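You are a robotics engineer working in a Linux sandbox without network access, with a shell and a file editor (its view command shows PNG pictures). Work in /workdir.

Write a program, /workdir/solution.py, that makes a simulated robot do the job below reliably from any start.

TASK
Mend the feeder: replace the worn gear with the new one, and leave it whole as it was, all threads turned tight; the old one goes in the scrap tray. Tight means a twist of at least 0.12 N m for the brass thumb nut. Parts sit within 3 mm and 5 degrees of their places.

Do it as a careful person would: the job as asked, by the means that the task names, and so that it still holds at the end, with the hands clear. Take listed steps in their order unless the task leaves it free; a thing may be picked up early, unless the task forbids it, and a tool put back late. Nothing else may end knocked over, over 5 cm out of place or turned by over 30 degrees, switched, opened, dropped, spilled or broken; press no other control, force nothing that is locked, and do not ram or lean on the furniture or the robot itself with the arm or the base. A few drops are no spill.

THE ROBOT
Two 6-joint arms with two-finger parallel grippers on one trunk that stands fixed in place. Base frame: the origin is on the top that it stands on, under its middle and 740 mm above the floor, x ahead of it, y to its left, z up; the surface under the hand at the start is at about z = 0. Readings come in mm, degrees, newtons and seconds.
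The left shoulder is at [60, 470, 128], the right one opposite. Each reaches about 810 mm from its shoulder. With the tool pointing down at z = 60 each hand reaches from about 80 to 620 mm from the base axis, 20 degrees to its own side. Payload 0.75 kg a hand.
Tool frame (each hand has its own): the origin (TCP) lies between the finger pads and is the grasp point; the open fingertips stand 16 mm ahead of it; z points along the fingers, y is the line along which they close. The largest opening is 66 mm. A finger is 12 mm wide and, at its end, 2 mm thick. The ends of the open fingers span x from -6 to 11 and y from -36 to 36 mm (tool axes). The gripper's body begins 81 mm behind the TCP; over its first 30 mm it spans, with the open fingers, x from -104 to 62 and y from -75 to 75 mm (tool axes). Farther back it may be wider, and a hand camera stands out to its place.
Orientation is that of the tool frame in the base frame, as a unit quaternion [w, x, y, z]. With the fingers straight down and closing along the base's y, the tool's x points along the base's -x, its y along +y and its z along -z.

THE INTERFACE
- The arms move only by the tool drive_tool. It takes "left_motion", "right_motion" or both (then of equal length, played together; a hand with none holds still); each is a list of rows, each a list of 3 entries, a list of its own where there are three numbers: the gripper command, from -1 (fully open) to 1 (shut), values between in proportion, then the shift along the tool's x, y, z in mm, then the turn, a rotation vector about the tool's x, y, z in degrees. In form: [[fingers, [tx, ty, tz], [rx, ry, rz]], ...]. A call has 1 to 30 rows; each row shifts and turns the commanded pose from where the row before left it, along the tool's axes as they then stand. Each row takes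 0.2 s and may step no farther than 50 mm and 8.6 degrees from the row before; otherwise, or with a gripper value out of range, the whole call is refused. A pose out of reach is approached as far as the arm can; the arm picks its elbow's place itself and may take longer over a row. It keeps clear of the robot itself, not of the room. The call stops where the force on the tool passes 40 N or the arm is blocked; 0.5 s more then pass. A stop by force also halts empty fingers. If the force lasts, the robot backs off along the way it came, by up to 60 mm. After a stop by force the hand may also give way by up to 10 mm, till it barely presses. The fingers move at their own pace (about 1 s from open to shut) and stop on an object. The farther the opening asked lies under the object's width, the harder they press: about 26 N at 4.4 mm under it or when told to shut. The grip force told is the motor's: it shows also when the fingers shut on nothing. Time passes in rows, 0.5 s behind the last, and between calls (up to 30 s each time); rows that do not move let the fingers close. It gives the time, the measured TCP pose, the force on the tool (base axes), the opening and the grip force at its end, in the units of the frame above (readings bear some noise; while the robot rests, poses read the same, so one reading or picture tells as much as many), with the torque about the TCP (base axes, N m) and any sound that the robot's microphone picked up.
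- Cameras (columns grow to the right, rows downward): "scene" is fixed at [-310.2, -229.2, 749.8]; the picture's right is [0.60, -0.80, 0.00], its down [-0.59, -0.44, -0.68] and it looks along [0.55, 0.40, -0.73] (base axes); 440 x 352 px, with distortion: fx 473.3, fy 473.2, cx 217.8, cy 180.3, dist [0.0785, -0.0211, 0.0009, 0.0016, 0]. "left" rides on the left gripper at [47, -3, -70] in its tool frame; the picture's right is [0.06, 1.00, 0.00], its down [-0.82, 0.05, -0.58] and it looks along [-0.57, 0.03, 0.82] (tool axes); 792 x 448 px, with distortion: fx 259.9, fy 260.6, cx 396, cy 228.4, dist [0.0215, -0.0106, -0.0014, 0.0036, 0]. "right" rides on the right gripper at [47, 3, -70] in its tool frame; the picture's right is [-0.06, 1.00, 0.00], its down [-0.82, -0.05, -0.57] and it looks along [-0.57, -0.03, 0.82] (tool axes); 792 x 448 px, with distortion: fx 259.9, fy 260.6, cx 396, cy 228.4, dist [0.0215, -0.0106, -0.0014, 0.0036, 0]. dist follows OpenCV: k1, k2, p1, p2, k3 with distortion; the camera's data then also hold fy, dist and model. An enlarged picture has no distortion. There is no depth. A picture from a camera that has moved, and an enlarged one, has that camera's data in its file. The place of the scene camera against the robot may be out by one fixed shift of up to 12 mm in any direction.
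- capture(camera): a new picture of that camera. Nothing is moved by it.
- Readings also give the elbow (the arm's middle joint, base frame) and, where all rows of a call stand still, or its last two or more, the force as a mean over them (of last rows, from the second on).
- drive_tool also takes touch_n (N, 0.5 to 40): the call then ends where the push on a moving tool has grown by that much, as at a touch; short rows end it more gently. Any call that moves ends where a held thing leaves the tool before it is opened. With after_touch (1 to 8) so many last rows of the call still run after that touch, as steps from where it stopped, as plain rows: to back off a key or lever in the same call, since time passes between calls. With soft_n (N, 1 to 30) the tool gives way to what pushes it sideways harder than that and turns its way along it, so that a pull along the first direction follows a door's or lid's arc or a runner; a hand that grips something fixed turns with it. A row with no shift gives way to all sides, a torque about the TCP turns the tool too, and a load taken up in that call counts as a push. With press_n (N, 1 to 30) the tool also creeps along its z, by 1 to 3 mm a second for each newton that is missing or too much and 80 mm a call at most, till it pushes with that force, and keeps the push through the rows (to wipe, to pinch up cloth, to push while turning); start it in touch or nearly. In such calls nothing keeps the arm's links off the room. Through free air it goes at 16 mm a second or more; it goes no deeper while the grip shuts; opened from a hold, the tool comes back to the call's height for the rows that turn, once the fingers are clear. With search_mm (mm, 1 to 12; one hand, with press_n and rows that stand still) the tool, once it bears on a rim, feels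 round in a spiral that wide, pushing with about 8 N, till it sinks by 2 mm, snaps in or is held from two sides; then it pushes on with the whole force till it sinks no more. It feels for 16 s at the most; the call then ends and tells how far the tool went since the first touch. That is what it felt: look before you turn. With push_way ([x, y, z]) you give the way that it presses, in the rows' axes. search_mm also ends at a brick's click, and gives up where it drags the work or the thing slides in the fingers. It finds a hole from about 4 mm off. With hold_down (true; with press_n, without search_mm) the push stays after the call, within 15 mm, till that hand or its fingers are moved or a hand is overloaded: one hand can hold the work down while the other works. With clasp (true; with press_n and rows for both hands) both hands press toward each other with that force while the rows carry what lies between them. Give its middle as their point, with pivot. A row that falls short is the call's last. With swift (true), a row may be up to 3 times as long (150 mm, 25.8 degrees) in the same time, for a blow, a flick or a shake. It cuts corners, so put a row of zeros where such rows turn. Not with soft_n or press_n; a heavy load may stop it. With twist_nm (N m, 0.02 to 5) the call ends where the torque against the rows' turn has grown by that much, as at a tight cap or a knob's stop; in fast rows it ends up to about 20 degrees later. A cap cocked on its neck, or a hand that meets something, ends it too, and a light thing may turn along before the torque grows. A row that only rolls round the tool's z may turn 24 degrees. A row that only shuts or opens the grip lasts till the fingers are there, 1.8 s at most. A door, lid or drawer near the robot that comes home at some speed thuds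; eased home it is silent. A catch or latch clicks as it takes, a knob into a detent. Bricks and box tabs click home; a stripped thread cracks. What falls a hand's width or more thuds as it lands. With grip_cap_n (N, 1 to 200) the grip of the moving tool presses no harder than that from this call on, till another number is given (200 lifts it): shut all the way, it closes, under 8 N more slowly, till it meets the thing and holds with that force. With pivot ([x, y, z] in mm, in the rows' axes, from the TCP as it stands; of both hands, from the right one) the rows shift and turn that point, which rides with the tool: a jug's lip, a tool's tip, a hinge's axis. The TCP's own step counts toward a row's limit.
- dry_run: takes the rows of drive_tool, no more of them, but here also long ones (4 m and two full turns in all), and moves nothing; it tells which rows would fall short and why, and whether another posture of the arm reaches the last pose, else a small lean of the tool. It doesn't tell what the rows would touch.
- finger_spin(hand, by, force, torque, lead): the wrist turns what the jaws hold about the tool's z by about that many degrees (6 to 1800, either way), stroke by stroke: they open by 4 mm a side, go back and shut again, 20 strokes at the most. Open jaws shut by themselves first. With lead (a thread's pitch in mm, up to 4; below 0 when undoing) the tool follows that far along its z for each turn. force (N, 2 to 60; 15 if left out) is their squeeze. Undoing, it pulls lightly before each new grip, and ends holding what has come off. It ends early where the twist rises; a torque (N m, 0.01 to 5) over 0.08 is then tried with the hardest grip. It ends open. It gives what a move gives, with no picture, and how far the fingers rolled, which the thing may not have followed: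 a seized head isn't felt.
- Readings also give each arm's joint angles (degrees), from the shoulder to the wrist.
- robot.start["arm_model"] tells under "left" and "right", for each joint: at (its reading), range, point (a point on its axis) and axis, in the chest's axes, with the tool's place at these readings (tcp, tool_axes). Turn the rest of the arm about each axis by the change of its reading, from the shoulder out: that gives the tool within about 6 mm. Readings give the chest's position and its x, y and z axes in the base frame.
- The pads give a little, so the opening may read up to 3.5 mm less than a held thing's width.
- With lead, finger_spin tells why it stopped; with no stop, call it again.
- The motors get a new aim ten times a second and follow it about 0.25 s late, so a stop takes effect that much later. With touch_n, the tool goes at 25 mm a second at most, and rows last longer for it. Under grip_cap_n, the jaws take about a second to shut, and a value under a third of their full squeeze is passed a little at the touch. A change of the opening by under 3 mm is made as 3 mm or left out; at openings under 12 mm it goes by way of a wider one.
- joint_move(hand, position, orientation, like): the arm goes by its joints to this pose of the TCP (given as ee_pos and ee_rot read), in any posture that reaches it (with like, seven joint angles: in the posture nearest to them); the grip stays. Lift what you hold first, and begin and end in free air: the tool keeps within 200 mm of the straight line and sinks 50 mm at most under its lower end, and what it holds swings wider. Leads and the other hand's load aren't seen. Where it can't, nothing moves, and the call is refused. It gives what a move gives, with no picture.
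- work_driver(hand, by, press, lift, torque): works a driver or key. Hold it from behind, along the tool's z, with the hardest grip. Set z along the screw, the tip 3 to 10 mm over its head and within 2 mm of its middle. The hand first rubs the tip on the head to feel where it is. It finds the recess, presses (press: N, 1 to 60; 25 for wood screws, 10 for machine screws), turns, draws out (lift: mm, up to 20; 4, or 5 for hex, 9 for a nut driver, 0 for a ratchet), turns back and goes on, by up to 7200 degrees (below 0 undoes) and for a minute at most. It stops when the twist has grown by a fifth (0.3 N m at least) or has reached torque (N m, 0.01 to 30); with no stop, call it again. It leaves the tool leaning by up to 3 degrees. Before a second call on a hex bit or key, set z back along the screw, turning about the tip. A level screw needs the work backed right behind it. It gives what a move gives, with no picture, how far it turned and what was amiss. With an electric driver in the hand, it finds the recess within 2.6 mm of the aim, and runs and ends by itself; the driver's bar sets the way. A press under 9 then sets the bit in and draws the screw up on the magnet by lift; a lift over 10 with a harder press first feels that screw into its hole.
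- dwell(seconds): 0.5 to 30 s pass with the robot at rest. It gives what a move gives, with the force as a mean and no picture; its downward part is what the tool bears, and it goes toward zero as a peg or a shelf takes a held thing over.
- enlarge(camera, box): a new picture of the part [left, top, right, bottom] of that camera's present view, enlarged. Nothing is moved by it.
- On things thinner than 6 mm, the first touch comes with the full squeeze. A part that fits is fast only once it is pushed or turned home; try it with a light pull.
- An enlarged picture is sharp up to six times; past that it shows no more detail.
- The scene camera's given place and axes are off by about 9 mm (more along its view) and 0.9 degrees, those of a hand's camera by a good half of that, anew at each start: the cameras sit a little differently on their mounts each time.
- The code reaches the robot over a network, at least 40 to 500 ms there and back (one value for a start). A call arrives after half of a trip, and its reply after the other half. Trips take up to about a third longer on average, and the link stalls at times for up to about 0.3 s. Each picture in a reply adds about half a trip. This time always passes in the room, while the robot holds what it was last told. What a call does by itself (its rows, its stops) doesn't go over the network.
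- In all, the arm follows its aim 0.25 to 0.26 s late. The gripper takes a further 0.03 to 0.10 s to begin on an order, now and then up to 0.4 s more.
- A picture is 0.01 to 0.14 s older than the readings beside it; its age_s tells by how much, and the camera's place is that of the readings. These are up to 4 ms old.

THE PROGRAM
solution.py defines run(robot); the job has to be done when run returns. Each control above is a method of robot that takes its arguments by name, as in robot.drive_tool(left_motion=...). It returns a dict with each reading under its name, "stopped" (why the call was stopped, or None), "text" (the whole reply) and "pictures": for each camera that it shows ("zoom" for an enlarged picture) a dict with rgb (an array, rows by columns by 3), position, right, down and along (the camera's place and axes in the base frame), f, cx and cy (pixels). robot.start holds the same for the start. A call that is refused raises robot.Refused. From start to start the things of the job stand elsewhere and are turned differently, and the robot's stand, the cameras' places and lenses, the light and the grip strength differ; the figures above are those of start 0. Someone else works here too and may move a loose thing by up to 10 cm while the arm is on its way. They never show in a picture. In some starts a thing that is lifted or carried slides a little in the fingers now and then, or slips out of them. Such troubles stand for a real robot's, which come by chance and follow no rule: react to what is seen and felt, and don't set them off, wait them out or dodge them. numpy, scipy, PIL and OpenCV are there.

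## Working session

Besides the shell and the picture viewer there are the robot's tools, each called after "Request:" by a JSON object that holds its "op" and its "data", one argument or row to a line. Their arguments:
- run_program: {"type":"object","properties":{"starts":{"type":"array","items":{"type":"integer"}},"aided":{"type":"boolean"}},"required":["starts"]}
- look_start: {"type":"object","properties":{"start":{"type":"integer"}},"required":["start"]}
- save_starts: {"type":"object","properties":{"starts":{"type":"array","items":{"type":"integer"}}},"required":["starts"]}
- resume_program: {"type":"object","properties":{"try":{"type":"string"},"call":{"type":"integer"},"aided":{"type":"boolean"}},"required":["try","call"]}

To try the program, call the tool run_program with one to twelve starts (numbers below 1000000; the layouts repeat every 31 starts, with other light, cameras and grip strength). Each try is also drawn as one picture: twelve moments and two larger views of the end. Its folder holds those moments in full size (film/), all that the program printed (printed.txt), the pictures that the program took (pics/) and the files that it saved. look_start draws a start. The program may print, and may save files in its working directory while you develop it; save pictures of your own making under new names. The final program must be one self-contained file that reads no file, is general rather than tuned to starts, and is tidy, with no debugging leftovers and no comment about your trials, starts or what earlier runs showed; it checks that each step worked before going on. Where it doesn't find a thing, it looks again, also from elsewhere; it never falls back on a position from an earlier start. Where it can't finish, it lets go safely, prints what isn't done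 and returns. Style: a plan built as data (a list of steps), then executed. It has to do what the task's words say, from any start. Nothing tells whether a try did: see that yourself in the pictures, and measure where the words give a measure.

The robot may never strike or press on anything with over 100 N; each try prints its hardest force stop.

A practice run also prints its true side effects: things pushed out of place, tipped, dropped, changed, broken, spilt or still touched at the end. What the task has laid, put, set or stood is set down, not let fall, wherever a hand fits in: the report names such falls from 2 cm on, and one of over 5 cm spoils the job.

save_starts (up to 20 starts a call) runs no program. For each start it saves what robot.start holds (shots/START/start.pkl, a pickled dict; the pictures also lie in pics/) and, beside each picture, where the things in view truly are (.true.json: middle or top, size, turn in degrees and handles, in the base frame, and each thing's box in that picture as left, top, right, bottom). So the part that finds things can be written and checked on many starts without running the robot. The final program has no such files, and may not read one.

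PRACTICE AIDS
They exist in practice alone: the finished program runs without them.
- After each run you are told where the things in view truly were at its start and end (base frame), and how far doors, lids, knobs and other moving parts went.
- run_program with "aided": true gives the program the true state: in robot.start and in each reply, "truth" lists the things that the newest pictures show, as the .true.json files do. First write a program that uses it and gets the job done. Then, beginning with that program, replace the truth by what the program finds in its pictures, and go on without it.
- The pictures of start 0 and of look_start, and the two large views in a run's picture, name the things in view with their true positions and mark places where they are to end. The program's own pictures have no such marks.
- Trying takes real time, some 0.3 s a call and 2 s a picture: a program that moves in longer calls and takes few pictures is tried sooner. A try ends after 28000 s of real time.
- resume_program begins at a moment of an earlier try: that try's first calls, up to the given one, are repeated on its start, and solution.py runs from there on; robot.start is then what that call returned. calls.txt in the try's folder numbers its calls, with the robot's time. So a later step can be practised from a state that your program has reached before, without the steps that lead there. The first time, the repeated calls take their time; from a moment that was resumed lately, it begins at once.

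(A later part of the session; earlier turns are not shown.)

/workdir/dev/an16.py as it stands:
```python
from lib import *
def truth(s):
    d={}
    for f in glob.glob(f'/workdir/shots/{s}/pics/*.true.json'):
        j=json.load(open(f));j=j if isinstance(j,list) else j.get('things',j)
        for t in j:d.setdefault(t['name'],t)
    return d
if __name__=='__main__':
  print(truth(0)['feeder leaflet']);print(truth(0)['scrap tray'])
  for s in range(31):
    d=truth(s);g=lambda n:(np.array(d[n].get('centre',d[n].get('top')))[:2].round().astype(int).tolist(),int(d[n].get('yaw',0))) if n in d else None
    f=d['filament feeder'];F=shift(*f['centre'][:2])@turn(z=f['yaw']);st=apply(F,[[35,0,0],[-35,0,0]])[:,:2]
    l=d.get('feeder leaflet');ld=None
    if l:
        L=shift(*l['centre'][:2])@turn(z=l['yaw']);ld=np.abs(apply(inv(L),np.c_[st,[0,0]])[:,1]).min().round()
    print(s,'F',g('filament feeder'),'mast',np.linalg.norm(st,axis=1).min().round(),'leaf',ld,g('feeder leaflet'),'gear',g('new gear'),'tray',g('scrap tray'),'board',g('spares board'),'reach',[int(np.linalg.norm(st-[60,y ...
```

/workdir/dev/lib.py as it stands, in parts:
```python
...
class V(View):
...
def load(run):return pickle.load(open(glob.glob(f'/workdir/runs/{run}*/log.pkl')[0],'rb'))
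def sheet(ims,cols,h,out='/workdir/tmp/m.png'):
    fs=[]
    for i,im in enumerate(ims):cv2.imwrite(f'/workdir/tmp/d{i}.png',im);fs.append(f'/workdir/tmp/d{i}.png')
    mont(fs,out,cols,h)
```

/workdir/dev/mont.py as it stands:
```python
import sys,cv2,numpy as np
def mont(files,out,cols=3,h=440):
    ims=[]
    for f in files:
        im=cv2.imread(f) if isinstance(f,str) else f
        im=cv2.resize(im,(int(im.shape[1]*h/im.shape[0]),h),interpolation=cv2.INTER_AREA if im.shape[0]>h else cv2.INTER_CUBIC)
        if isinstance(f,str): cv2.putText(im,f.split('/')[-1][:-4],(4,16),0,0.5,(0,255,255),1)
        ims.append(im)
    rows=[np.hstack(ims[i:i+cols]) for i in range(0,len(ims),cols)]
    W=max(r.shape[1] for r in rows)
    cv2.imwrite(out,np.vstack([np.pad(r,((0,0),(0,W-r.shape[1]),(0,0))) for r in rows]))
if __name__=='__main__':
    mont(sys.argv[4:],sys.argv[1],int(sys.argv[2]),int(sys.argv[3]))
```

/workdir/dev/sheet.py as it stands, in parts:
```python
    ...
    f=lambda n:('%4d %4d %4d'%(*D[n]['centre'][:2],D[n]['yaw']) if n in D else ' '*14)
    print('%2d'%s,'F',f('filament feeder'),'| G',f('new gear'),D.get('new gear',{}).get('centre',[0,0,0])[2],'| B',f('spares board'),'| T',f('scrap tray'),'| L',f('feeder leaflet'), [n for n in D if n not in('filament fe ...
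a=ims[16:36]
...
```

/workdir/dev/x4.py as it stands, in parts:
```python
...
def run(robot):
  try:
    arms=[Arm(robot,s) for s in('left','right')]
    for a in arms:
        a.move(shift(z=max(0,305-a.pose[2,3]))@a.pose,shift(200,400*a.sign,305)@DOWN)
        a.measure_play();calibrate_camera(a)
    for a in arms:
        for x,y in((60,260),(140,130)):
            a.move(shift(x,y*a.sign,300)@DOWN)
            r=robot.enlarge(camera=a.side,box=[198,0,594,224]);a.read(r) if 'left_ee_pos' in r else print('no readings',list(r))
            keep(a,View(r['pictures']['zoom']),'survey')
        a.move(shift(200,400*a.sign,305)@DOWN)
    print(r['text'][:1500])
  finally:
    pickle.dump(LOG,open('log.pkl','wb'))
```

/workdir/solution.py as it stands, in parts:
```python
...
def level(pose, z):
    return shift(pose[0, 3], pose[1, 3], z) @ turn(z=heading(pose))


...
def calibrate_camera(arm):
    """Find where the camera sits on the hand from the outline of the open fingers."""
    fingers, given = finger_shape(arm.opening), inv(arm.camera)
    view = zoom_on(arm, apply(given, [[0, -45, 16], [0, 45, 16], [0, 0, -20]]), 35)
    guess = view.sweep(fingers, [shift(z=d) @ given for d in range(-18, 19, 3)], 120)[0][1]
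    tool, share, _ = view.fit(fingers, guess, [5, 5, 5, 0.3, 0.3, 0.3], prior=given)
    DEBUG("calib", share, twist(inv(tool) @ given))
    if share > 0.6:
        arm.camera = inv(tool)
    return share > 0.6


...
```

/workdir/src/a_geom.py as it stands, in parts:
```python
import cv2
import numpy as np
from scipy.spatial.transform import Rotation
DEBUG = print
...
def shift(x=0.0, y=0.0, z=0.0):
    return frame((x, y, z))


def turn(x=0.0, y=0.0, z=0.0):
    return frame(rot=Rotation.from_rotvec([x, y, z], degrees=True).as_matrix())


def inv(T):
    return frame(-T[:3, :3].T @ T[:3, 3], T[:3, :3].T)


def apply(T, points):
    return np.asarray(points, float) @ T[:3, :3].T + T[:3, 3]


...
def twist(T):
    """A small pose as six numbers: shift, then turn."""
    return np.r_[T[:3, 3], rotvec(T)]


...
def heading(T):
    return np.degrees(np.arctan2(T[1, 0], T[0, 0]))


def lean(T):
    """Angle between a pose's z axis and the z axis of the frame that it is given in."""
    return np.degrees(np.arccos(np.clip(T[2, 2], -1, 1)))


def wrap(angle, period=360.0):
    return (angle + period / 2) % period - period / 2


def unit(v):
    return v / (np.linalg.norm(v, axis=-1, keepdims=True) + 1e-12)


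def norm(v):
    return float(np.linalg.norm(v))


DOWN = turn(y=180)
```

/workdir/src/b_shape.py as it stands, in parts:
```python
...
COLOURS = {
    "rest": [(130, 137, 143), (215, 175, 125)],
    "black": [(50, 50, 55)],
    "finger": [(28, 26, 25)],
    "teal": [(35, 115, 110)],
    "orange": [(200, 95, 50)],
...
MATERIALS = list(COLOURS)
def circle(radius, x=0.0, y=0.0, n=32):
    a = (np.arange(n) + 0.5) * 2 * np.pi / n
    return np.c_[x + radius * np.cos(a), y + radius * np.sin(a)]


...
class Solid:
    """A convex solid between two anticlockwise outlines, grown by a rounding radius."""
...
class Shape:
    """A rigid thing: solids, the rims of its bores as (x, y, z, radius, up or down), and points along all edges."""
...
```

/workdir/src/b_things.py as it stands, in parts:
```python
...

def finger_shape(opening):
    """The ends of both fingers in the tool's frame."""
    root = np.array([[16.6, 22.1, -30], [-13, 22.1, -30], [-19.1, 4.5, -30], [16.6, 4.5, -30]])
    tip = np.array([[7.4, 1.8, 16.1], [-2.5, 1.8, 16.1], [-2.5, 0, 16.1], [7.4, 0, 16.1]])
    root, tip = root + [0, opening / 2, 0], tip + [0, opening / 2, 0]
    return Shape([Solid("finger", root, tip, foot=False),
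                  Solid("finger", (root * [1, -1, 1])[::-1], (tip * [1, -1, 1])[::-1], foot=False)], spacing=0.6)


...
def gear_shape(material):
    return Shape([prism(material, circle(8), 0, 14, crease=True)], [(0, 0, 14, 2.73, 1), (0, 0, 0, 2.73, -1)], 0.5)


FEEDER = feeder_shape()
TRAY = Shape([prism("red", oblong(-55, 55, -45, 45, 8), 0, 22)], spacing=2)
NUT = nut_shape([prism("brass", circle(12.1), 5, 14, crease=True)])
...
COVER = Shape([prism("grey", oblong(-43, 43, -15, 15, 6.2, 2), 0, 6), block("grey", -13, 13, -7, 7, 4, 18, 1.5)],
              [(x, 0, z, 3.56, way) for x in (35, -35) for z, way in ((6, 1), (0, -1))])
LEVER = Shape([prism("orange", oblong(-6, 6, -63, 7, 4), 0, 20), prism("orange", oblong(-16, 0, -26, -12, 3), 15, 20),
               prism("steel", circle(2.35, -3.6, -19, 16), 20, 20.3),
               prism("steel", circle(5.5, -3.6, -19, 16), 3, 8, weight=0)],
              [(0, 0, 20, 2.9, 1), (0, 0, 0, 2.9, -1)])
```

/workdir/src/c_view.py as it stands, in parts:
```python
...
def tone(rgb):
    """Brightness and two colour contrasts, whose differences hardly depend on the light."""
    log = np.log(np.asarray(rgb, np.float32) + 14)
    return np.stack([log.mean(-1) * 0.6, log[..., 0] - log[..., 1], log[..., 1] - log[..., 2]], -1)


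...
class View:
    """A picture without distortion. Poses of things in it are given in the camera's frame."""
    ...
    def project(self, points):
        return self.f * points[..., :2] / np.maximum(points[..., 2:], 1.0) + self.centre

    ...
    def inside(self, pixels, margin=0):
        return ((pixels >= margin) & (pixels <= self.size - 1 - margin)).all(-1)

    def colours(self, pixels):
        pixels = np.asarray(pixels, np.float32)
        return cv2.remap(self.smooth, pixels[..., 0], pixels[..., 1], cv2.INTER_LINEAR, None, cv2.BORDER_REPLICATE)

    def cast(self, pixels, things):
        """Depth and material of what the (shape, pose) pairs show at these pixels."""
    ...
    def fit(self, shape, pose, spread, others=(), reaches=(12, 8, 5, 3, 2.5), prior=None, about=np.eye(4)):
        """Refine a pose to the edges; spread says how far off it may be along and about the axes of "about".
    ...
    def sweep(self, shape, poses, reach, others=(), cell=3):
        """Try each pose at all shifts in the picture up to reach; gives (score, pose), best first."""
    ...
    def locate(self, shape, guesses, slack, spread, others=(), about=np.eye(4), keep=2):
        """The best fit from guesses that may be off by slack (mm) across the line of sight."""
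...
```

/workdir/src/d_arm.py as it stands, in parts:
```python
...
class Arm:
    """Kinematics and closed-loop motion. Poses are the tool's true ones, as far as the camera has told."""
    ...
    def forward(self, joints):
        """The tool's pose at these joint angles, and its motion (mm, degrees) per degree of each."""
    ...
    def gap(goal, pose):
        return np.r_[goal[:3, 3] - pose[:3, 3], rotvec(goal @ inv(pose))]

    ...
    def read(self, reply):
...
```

View /workdir/tmp/m.png

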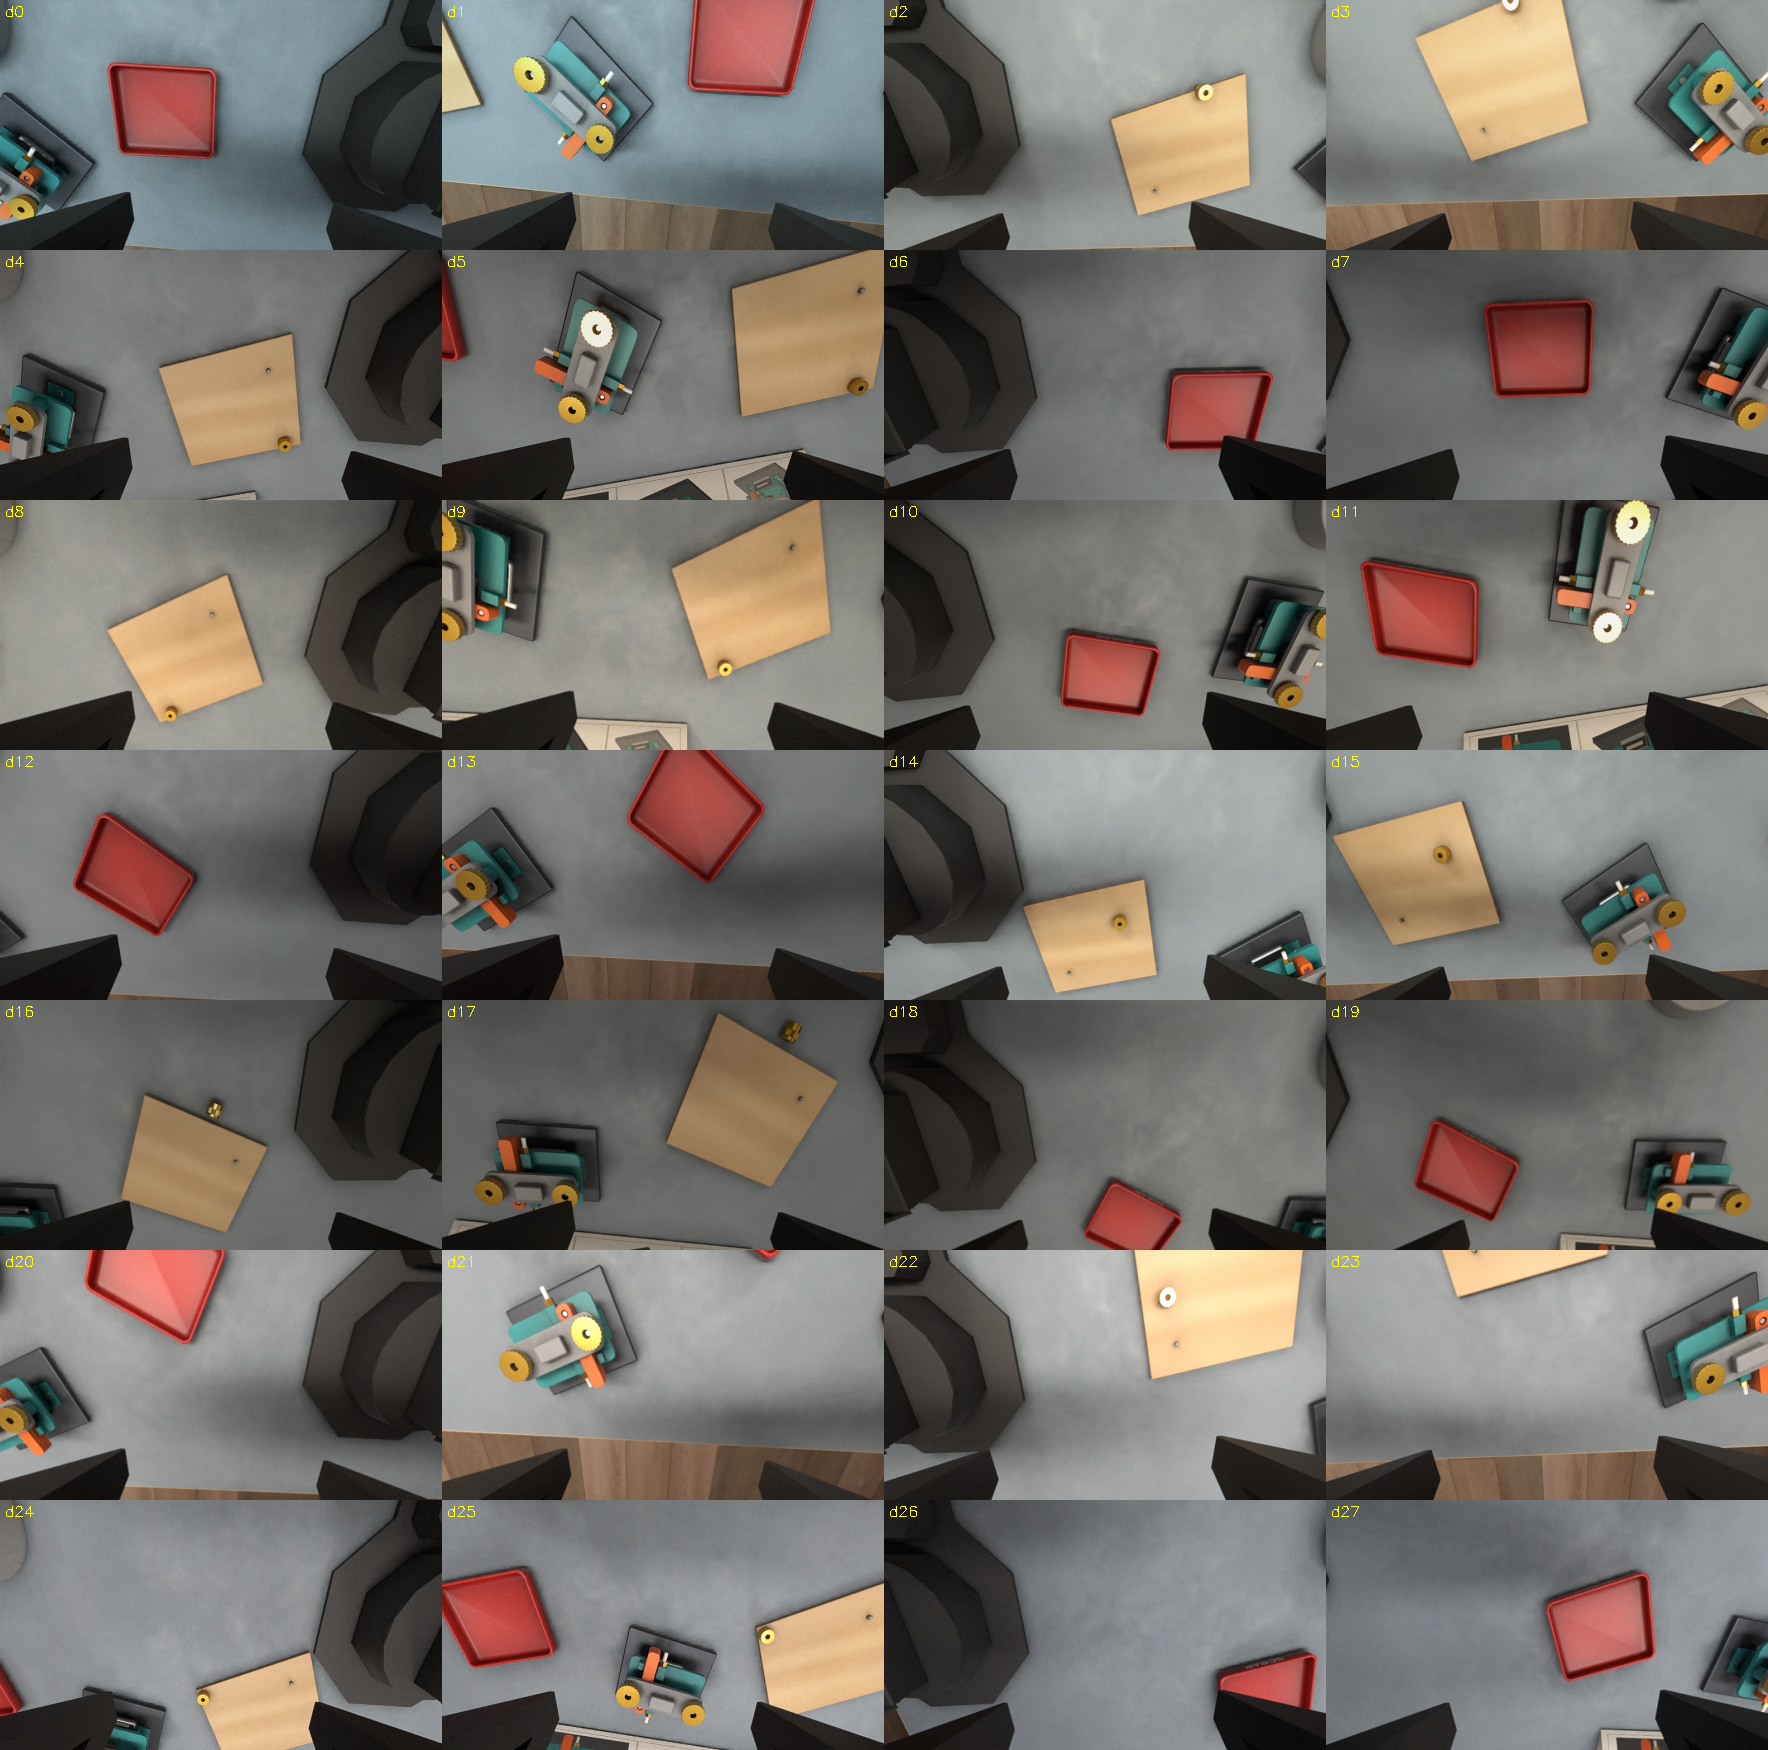

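```bash
cd /workdir
python3 - <<'E'
import re
p='/workdir/src/a_geom.py';s=open(p).read()
s=s.replace("import cv2\n","from functools import lru_cache\n\nimport cv2\n")
s=s.replace('''def lean(T):''','''def level(T, z):
    return shift(T[0, 3], T[1, 3], z) @ turn(z=heading(T))


def lean(T):''')
s=s.replace('''def norm(v):
    return float(np.linalg.norm(v))
''','''def norm(v):
    return float(np.linalg.norm(v))


def apart(a, b):
    """Distance between two poses as seen from above."""
    return norm(a[:2, 3] - b[:2, 3])
''')
open(p,'w').write(s)
p='/workdir/src/b_things.py';s=open(p).read()
s=s.replace("def finger_shape(opening):","@lru_cache\ndef finger_shape(opening):")
open(p,'w').write(s)
p='/workdir/src/b_shape.py';s=open(p).read()
s=s.rstrip('\n')+'''


def joined(shapes):
    """One shape from (shape, pose) pairs."""
    return Shape([Solid(MATERIALS[s.material], apply(T, s.low), apply(T, s.high), s.rounding, s.weight, s.crease, s.foot)
                  for shape, T in shapes for s in shape.solids], spacing=2)
'''
open(p,'w').write(s)
E
cat > src/e_see.py <<'E'


# ---------------------------------------------------------------- the things and where they are

class Thing:
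    """A thing rides on the feeder, on an arm or on nothing; local is its pose on that."""

    def __init__(self, name, shape, colour=None, period=360, seat=None, grip=None, pinch=0.0, peg=0.0):
        self.name, self.shape, self.colour = name, shape, colour
        self.period = period            # it looks the same after this turn; 0 if it is round
        self.seat = seat                # its place in the feeder
        self.grip = grip                # the tool's pose on it
        self.pinch = pinch              # the opening that is read when it is held
        self.peg = peg                  # height over its seat at which it meets its peg
        self.middle = (shape.corners.min(0) + shape.corners.max(0)) / 2
        self.radius = np.linalg.norm((shape.corners - self.middle)[:, :2], axis=1).max()
        self.on, self.local = None, None

    @property
    def pose(self):
        return self.local if self.on is None else self.on.pose @ self.local

    @property
    def centre(self):
        return self.pose @ shift(*self.middle)

    def put(self, on, pose):
        self.on, self.local = on, pose if on is None else inv(on.pose) @ pose


def make_things():
    gear = dict(period=0, seat=shift(z=58), grip=shift(z=21.5) @ turn(z=90) @ DOWN, pinch=14.7, peg=14.1)
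    nut = dict(period=0, grip=shift(z=23) @ DOWN, pinch=23.3, peg=6.4)
    return [Thing("feeder", FEEDER, "teal"),
            Thing("scrap tray", TRAY, "red", 180),
            Thing("new gear", gear_shape("brass"), **gear),
            Thing("worn gear", gear_shape("worn"), **gear),
            Thing("lever", LEVER, "orange", 360, shift(20, 19, 58), shift(0, -2.5, 29) @ turn(z=90) @ DOWN, 11.1, 19.3),
            Thing("cover", COVER, None, 180, shift(z=80), shift(z=25.5) @ DOWN, 12.8, 12.4),
            Thing("first nut", NUT, seat=shift(35, 0, 86), **nut),
            Thing("second nut", NUT, seat=shift(-35, 0, 86), **nut)]


class Shot:
    """An enlarged picture with the posture from which it was taken."""

    def __init__(self, arm, box):
        self.arm, self.joints, self.fingers = arm, arm.joints, finger_shape(round(arm.opening * 2) / 2)
        self.view = View(arm.robot.enlarge(camera=arm.side, box=box)["pictures"]["zoom"])

    @classmethod
    def of(cls, arm, points, margin):
        """A shot that shows these points of the base frame with a margin (mm) round them."""
        lens, seen = arm.lens, apply(inv(arm.eye), points)
        pixels, rim = lens.project(seen), margin * lens.f / max(30, seen[:, 2].mean())
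        low, high = np.clip(pixels.min(0) - rim, 0, lens.size), np.clip(pixels.max(0) + rim, 0, lens.size)
        half = lens.size / 2 * np.clip(((high - low) / lens.size).max(), 1 / 6, 0.98)
        middle = np.clip((low + high) / 2, half, lens.size - half)
        return cls(arm, np.r_[middle - half, middle + half].round().astype(int).tolist())

    @property
    def eye(self):
        return self.arm.forward(self.joints + self.arm.bias)[0] @ self.arm.camera

    def ground(self, pixels, z):
        """Where the rays through these pixels come down to the height z."""
        eye = self.eye
        rays = self.view.rays(pixels) @ eye[:3, :3].T
        return eye[:3, 3] + rays * (z - eye[2, 3]) / rays[..., 2:]

    def table_tint(self):
        """Colour contrasts of the bare table, which is the commonest pale thing in an overview."""
        tones = tone(self.view.smooth[::4, ::4]).reshape(-1, 3)
        pale = (tones[:, 0] > 0.6 * np.log(75)) & (tones[:, 1:].sum(1) < 0.12) & (tones[:, 1] > -0.4)
        return np.median(tones[pale, 1:], 0) if pale.any() else np.zeros(2)

    def spots(self, thing):
        """Places at which something of about the thing's colour or size stands out."""
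        view = self.view
        scale = view.f / self.eye[2, 3] / 4
        small = cv2.resize(view.rgb, None, fx=0.25, fy=0.25, interpolation=cv2.INTER_AREA)
        if thing.colour:
            tints = tone(small)[..., 1:] - self.table_tint()
            wanted = tone(COLOURS[thing.colour][0])[1:]
            strength = (np.linalg.norm(tints, axis=-1) > 0.4 * norm(wanted)) & (unit(tints) @ unit(wanted) > 0.93)
        else:
            calm = cv2.medianBlur(small, int(scale * 20) * 2 + 1)
            strength = (np.linalg.norm(tone(small) - tone(calm), axis=-1) / 0.25).clip(0, 1)
        strength = cv2.GaussianBlur(strength.astype(np.float32), (0, 0), 0.45 * thing.radius * scale)
        reach = int(0.7 * thing.radius * scale) * 2 + 1
        rows, columns = np.nonzero((strength >= cv2.dilate(strength, np.ones((reach, reach)))) & (strength > 0.1))
        pixels = np.c_[columns, rows][np.argsort(-strength[rows, columns])] * 4 + 1.5
        return self.ground(pixels, thing.middle[2])


class Chart:
    """Where the table top has been seen bare."""
    CELL = 4.0

    def __init__(self):
        x, y = np.meshgrid(np.arange(-60, 380, self.CELL), np.arange(-480, 481, self.CELL), indexing="ij")
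        self.points = np.stack([x, y, 0 * x], -1)
        self.bare = np.zeros(x.shape, bool)

    def note(self, shot, things):
        view = shot.view
        seen = apply(inv(shot.eye), self.points)
        pixels = view.project(seen)
        shown = view.inside(pixels, 2) & (seen[..., 2] > 10)
        for nudge in 8 * circle(1, n=4):
            shown[shown] = np.isinf(view.cast(pixels[shown] + nudge, things)[0])
        if not shown.any():
            return
        tones = tone(view.colours(pixels))
        step = np.linalg.norm(cv2.morphologyEx(tones, cv2.MORPH_GRADIENT, np.ones((2, 2))), axis=-1)
        bare = (np.linalg.norm(tones[..., 1:] - shot.arm.table_tint, axis=-1) < 0.2) & (step < 0.09)
        self.bare[shown] = bare[shown]

    def room(self, discs):
        """For each cell, how far the bare table reaches round it, outside these (x, y, radius)."""
        bare = np.pad(self.bare[1:-1, 1:-1], 1).astype(np.uint8)
        room = cv2.distanceTransform(bare, cv2.DIST_L2, 5) * self.CELL
        for x, y, radius in discs:
            room = np.minimum(room, np.linalg.norm(self.points[..., :2] - [x, y], axis=-1) - radius)
        return room


def calibrate_camera(arm):
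    """Find where the camera sits on the hand from the outline of the open fingers."""
    given = inv(arm.camera)
    shot = Shot.of(arm, apply(arm.pose, [[0, -45, 16], [0, 45, 16], [0, 0, -20]]), 11)
    guess = shot.view.sweep(shot.fingers, [shift(z=d) @ given for d in range(-18, 19, 3)], 120)[0][1]
    tool, share, _ = shot.view.fit(shot.fingers, guess, [5, 5, 5, 0.3, 0.3, 0.3], prior=given)
    DEBUG("calib", share, twist(inv(tool) @ given))
    if share > 0.7:
        arm.camera = inv(tool)
    return share > 0.7


def learn_bias(arm, seen, covariance):
    """A thing that stands level on the table tells how the joints' readings are off."""
    pose = arm.eye @ seen
    tool, jacobian = arm.forward(arm.joints + arm.bias)
    jacobian[:3] += np.radians(np.cross(jacobian[3:].T, pose[:3, 3] - tool[:3, 3])).T
    miss, rows = Arm.gap(level(pose, 0), pose)[2:5], jacobian[2:5]
    axes = np.kron(np.eye(2), pose[:3, :3])
    noise = (axes @ covariance @ axes.T)[2:5, 2:5]
    spread = np.diag(arm.bias_spread ** 2)
    arm.bias = arm.bias + spread @ rows.T @ np.linalg.solve(rows @ spread @ rows.T + noise, miss)
    arm.bias_spread = np.maximum(0.5 * arm.bias_spread, [0.3, 0.3, 0.4, 0.5, 0.5, 0.3])
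E
cat > dev/an18.py <<'E'
from lib import *
from an16 import truth
class FA:pass
class FS(Shot):
    eye=None
    def __init__(s,e):
        s.view=V(e);s.eye=e['pose']@e['cam'];s.fingers=finger_shape(round(e['w']));s.cam=e['cam'];s.arm=FA()
if __name__=='__main__':
  T=make_things();ims=[]
  whole=joined([(FEEDER,np.eye(4))]+[(t.shape,t.seat) for t in T[3:]])
  for s in (9,11,13,17,23,26,29):
    L=[FS(e) for e in load(f'017_start{s}')];d=truth(s);ch=Chart()
    for t,n in zip(T[:3],('filament feeder','scrap tray','new gear')):
        tr=np.array(d[n].get('centre',d[n].get('top')));out=[];t0=time.time()
        for i,sh in enumerate(L):
            sp=sh.spots(t)
            for k,p in enumerate(sp[:(3 if t.colour else 14)]):
                G=[inv(sh.eye)@shift(*p[:2])@turn(z=y) for y in np.arange(0,t.period or 1,15)]
                P,share,_=sh.view.locate(whole if t is T[0] else t.shape,G,0.7*t.radius+4,[10,10,10,3,3,8],[(sh.fingers,inv(sh.cam))])
                P=sh.eye@P;out.append((round(share,2),i,k,int(norm(P[:2,3]-tr[:2])),int(P[2,3]),int(wrap(heading(P)-d[n]['yaw'],t.period or 1))))
        print(s,n,'%.1fs'%(time.time()-t0),sorted(out)[::-1][:6])
    for sh in L:
        sh.arm.table_tint=sh.table_tint();ch.note(sh,[(sh.fingers,inv(sh.cam))])
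    ims.append(cv2.applyColorMap((ch.room([])*3).clip(0,255).astype(np.uint8)[::-1,::-1].copy(),cv2.COLORMAP_INFERNO)*ch.bare[::-1,::-1,None].astype(np.uint8)+40*ch.bare[::-1,::-1,None].astype(np.uint8)*0)
  sheet(ims,3,250)
E
python3 dev/an18.py
```

```text
9 filament feeder 7.5s [(0.99, 3, 0, 6, -1, -2), (0.91, 0, 0, 8, 3, -3)]
9 scrap tray 0.5s [(1.0, 0, 0, 9, 0, -2), (0.98, 1, 0, 5, 12, 87)]
9 new gear 16.6s [(1.0, 2, 2, 5, -7, 0), (0.69, 0, 5, 211, 2, 0), (0.67, 1, 4, 237, 1, 0), (0.61, 0, 3, 215, 7, 0), (0.55, 3, 3, 273, 0, 0), (0.54, 3, 4, 272, 1, 0)]
11 filament feeder 6.0s [(0.96, 0, 0, 13, -6, 0), (0.92, 3, 0, 11, 3, 1)]
11 scrap tray 0.7s [(1.0, 3, 0, 14, -1, 1), (0.96, 1, 0, 9, -11, 0), (0.77, 2, 0, 22, -7, 3)]
11 new gear 15.1s [(1.0, 0, 5, 12, -2, 0), (0.99, 1, 3, 13, 4, 0), (0.68, 1, 5, 280, 0, 0), (0.65, 0, 11, 294, 6, 0), (0.64, 0, 13, 296, 3, 0), (0.64, 0, 10, 368, -6, 0)]
13 filament feeder 7.4s [(0.93, 1, 0, 4, -4, -3), (0.91, 2, 0, 22, -16, 1), (0.4, 3, 0, 216, 4, -73)]
13 scrap tray 0.5s [(0.98, 3, 0, 18, -1, 2), (0.87, 2, 0, 19, -10, 1)]
13 new gear 13.4s [(1.0, 1, 6, 16, -2, 0), (1.0, 0, 0, 16, -2, 0), (0.66, 1, 0, 280, 6, 0), (0.6, 0, 9, 340, -3, 0), (0.54, 2, 13, 249, 6, 0), (0.51, 2, 2, 255, -2, 0)]
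17 filament feeder 8.9s [(0.99, 1, 0, 27, 2, -1), (0.96, 3, 0, 7, 0, 0), (0.25, 2, 0, 51, -11, -4)]
17 scrap tray 0.5s [(1.0, 1, 0, 24, 0, 0), (0.65, 0, 0, 28, -1, 0)]
17 new gear 13.9s [(1.0, 2, 6, 8, 3, 0), (0.99, 3, 4, 8, 2, 0), (0.8, 2, 1, 263, 5, 0), (0.78, 2, 0, 268, 0, 0), (0.77, 3, 1, 237, -2, 0), (0.7, 1, 6, 155, -1, 0)]
23 filament feeder 8.8s [(0.88, 3, 0, 25, -1, -1), (0.88, 1, 0, 19, 3, 2), (0.85, 2, 0, 37, -3, 33), (0.23, 0, 0, 21, 1, 153)]
23 scrap tray 0.4s [(0.82, 3, 0, 20, -2, -1), (0.77, 2, 0, 51, -15, -89)]
23 new gear 12.7s [(0.74, 2, 2, 291, 1, 0), (0.72, 0, 3, 22, -2, 0), (0.63, 3, 2, 305, 3, 0), (0.6, 2, 4, 584, 2, 0), (0.58, 2, 3, 293, 0, 0), (0.49, 3, 3, 291, 3, 0)]
26 filament feeder 7.5s [(0.98, 0, 0, 10, -1, 0), (0.94, 1, 0, 9, -1, 0), (0.93, 3, 0, 15, -3, -1)]
26 scrap tray 0.1s [(0.75, 0, 0, 26, -3, -87)]
26 new gear 13.4s [(1.0, 2, 3, 14, -6, 0), (0.83, 1, 2, 434, -1, 0), (0.77, 0, 0, 237, -1, 0), (0.62, 3, 0, 317, 0, 0), (0.6, 3, 2, 315, 4, 0), (0.57, 0, 3, 279, -1, 0)]
29 filament feeder 7.4s [(0.97, 3, 0, 10, 2, 0), (0.86, 1, 0, 17, 0, 0), (0.31, 0, 0, 24, 0, 177)]
29 scrap tray 0.7s [(1.0, 3, 0, 11, -2, 0), (0.98, 1, 0, 17, -8, 0), (0.89, 0, 0, 43, 5, 0), (0.34, 2, 0, 19, 19, -86)]
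29 new gear 13.3s [(1.0, 0, 8, 20, -2, 0), (0.97, 1, 3, 23, -2, 0), (0.81, 3, 2, 120, 1, 0), (0.63, 1, 10, 358, 6, 0), (0.6, 0, 11, 224, 8, 0), (0.58, 0, 2, 242, 2, 0)]
```

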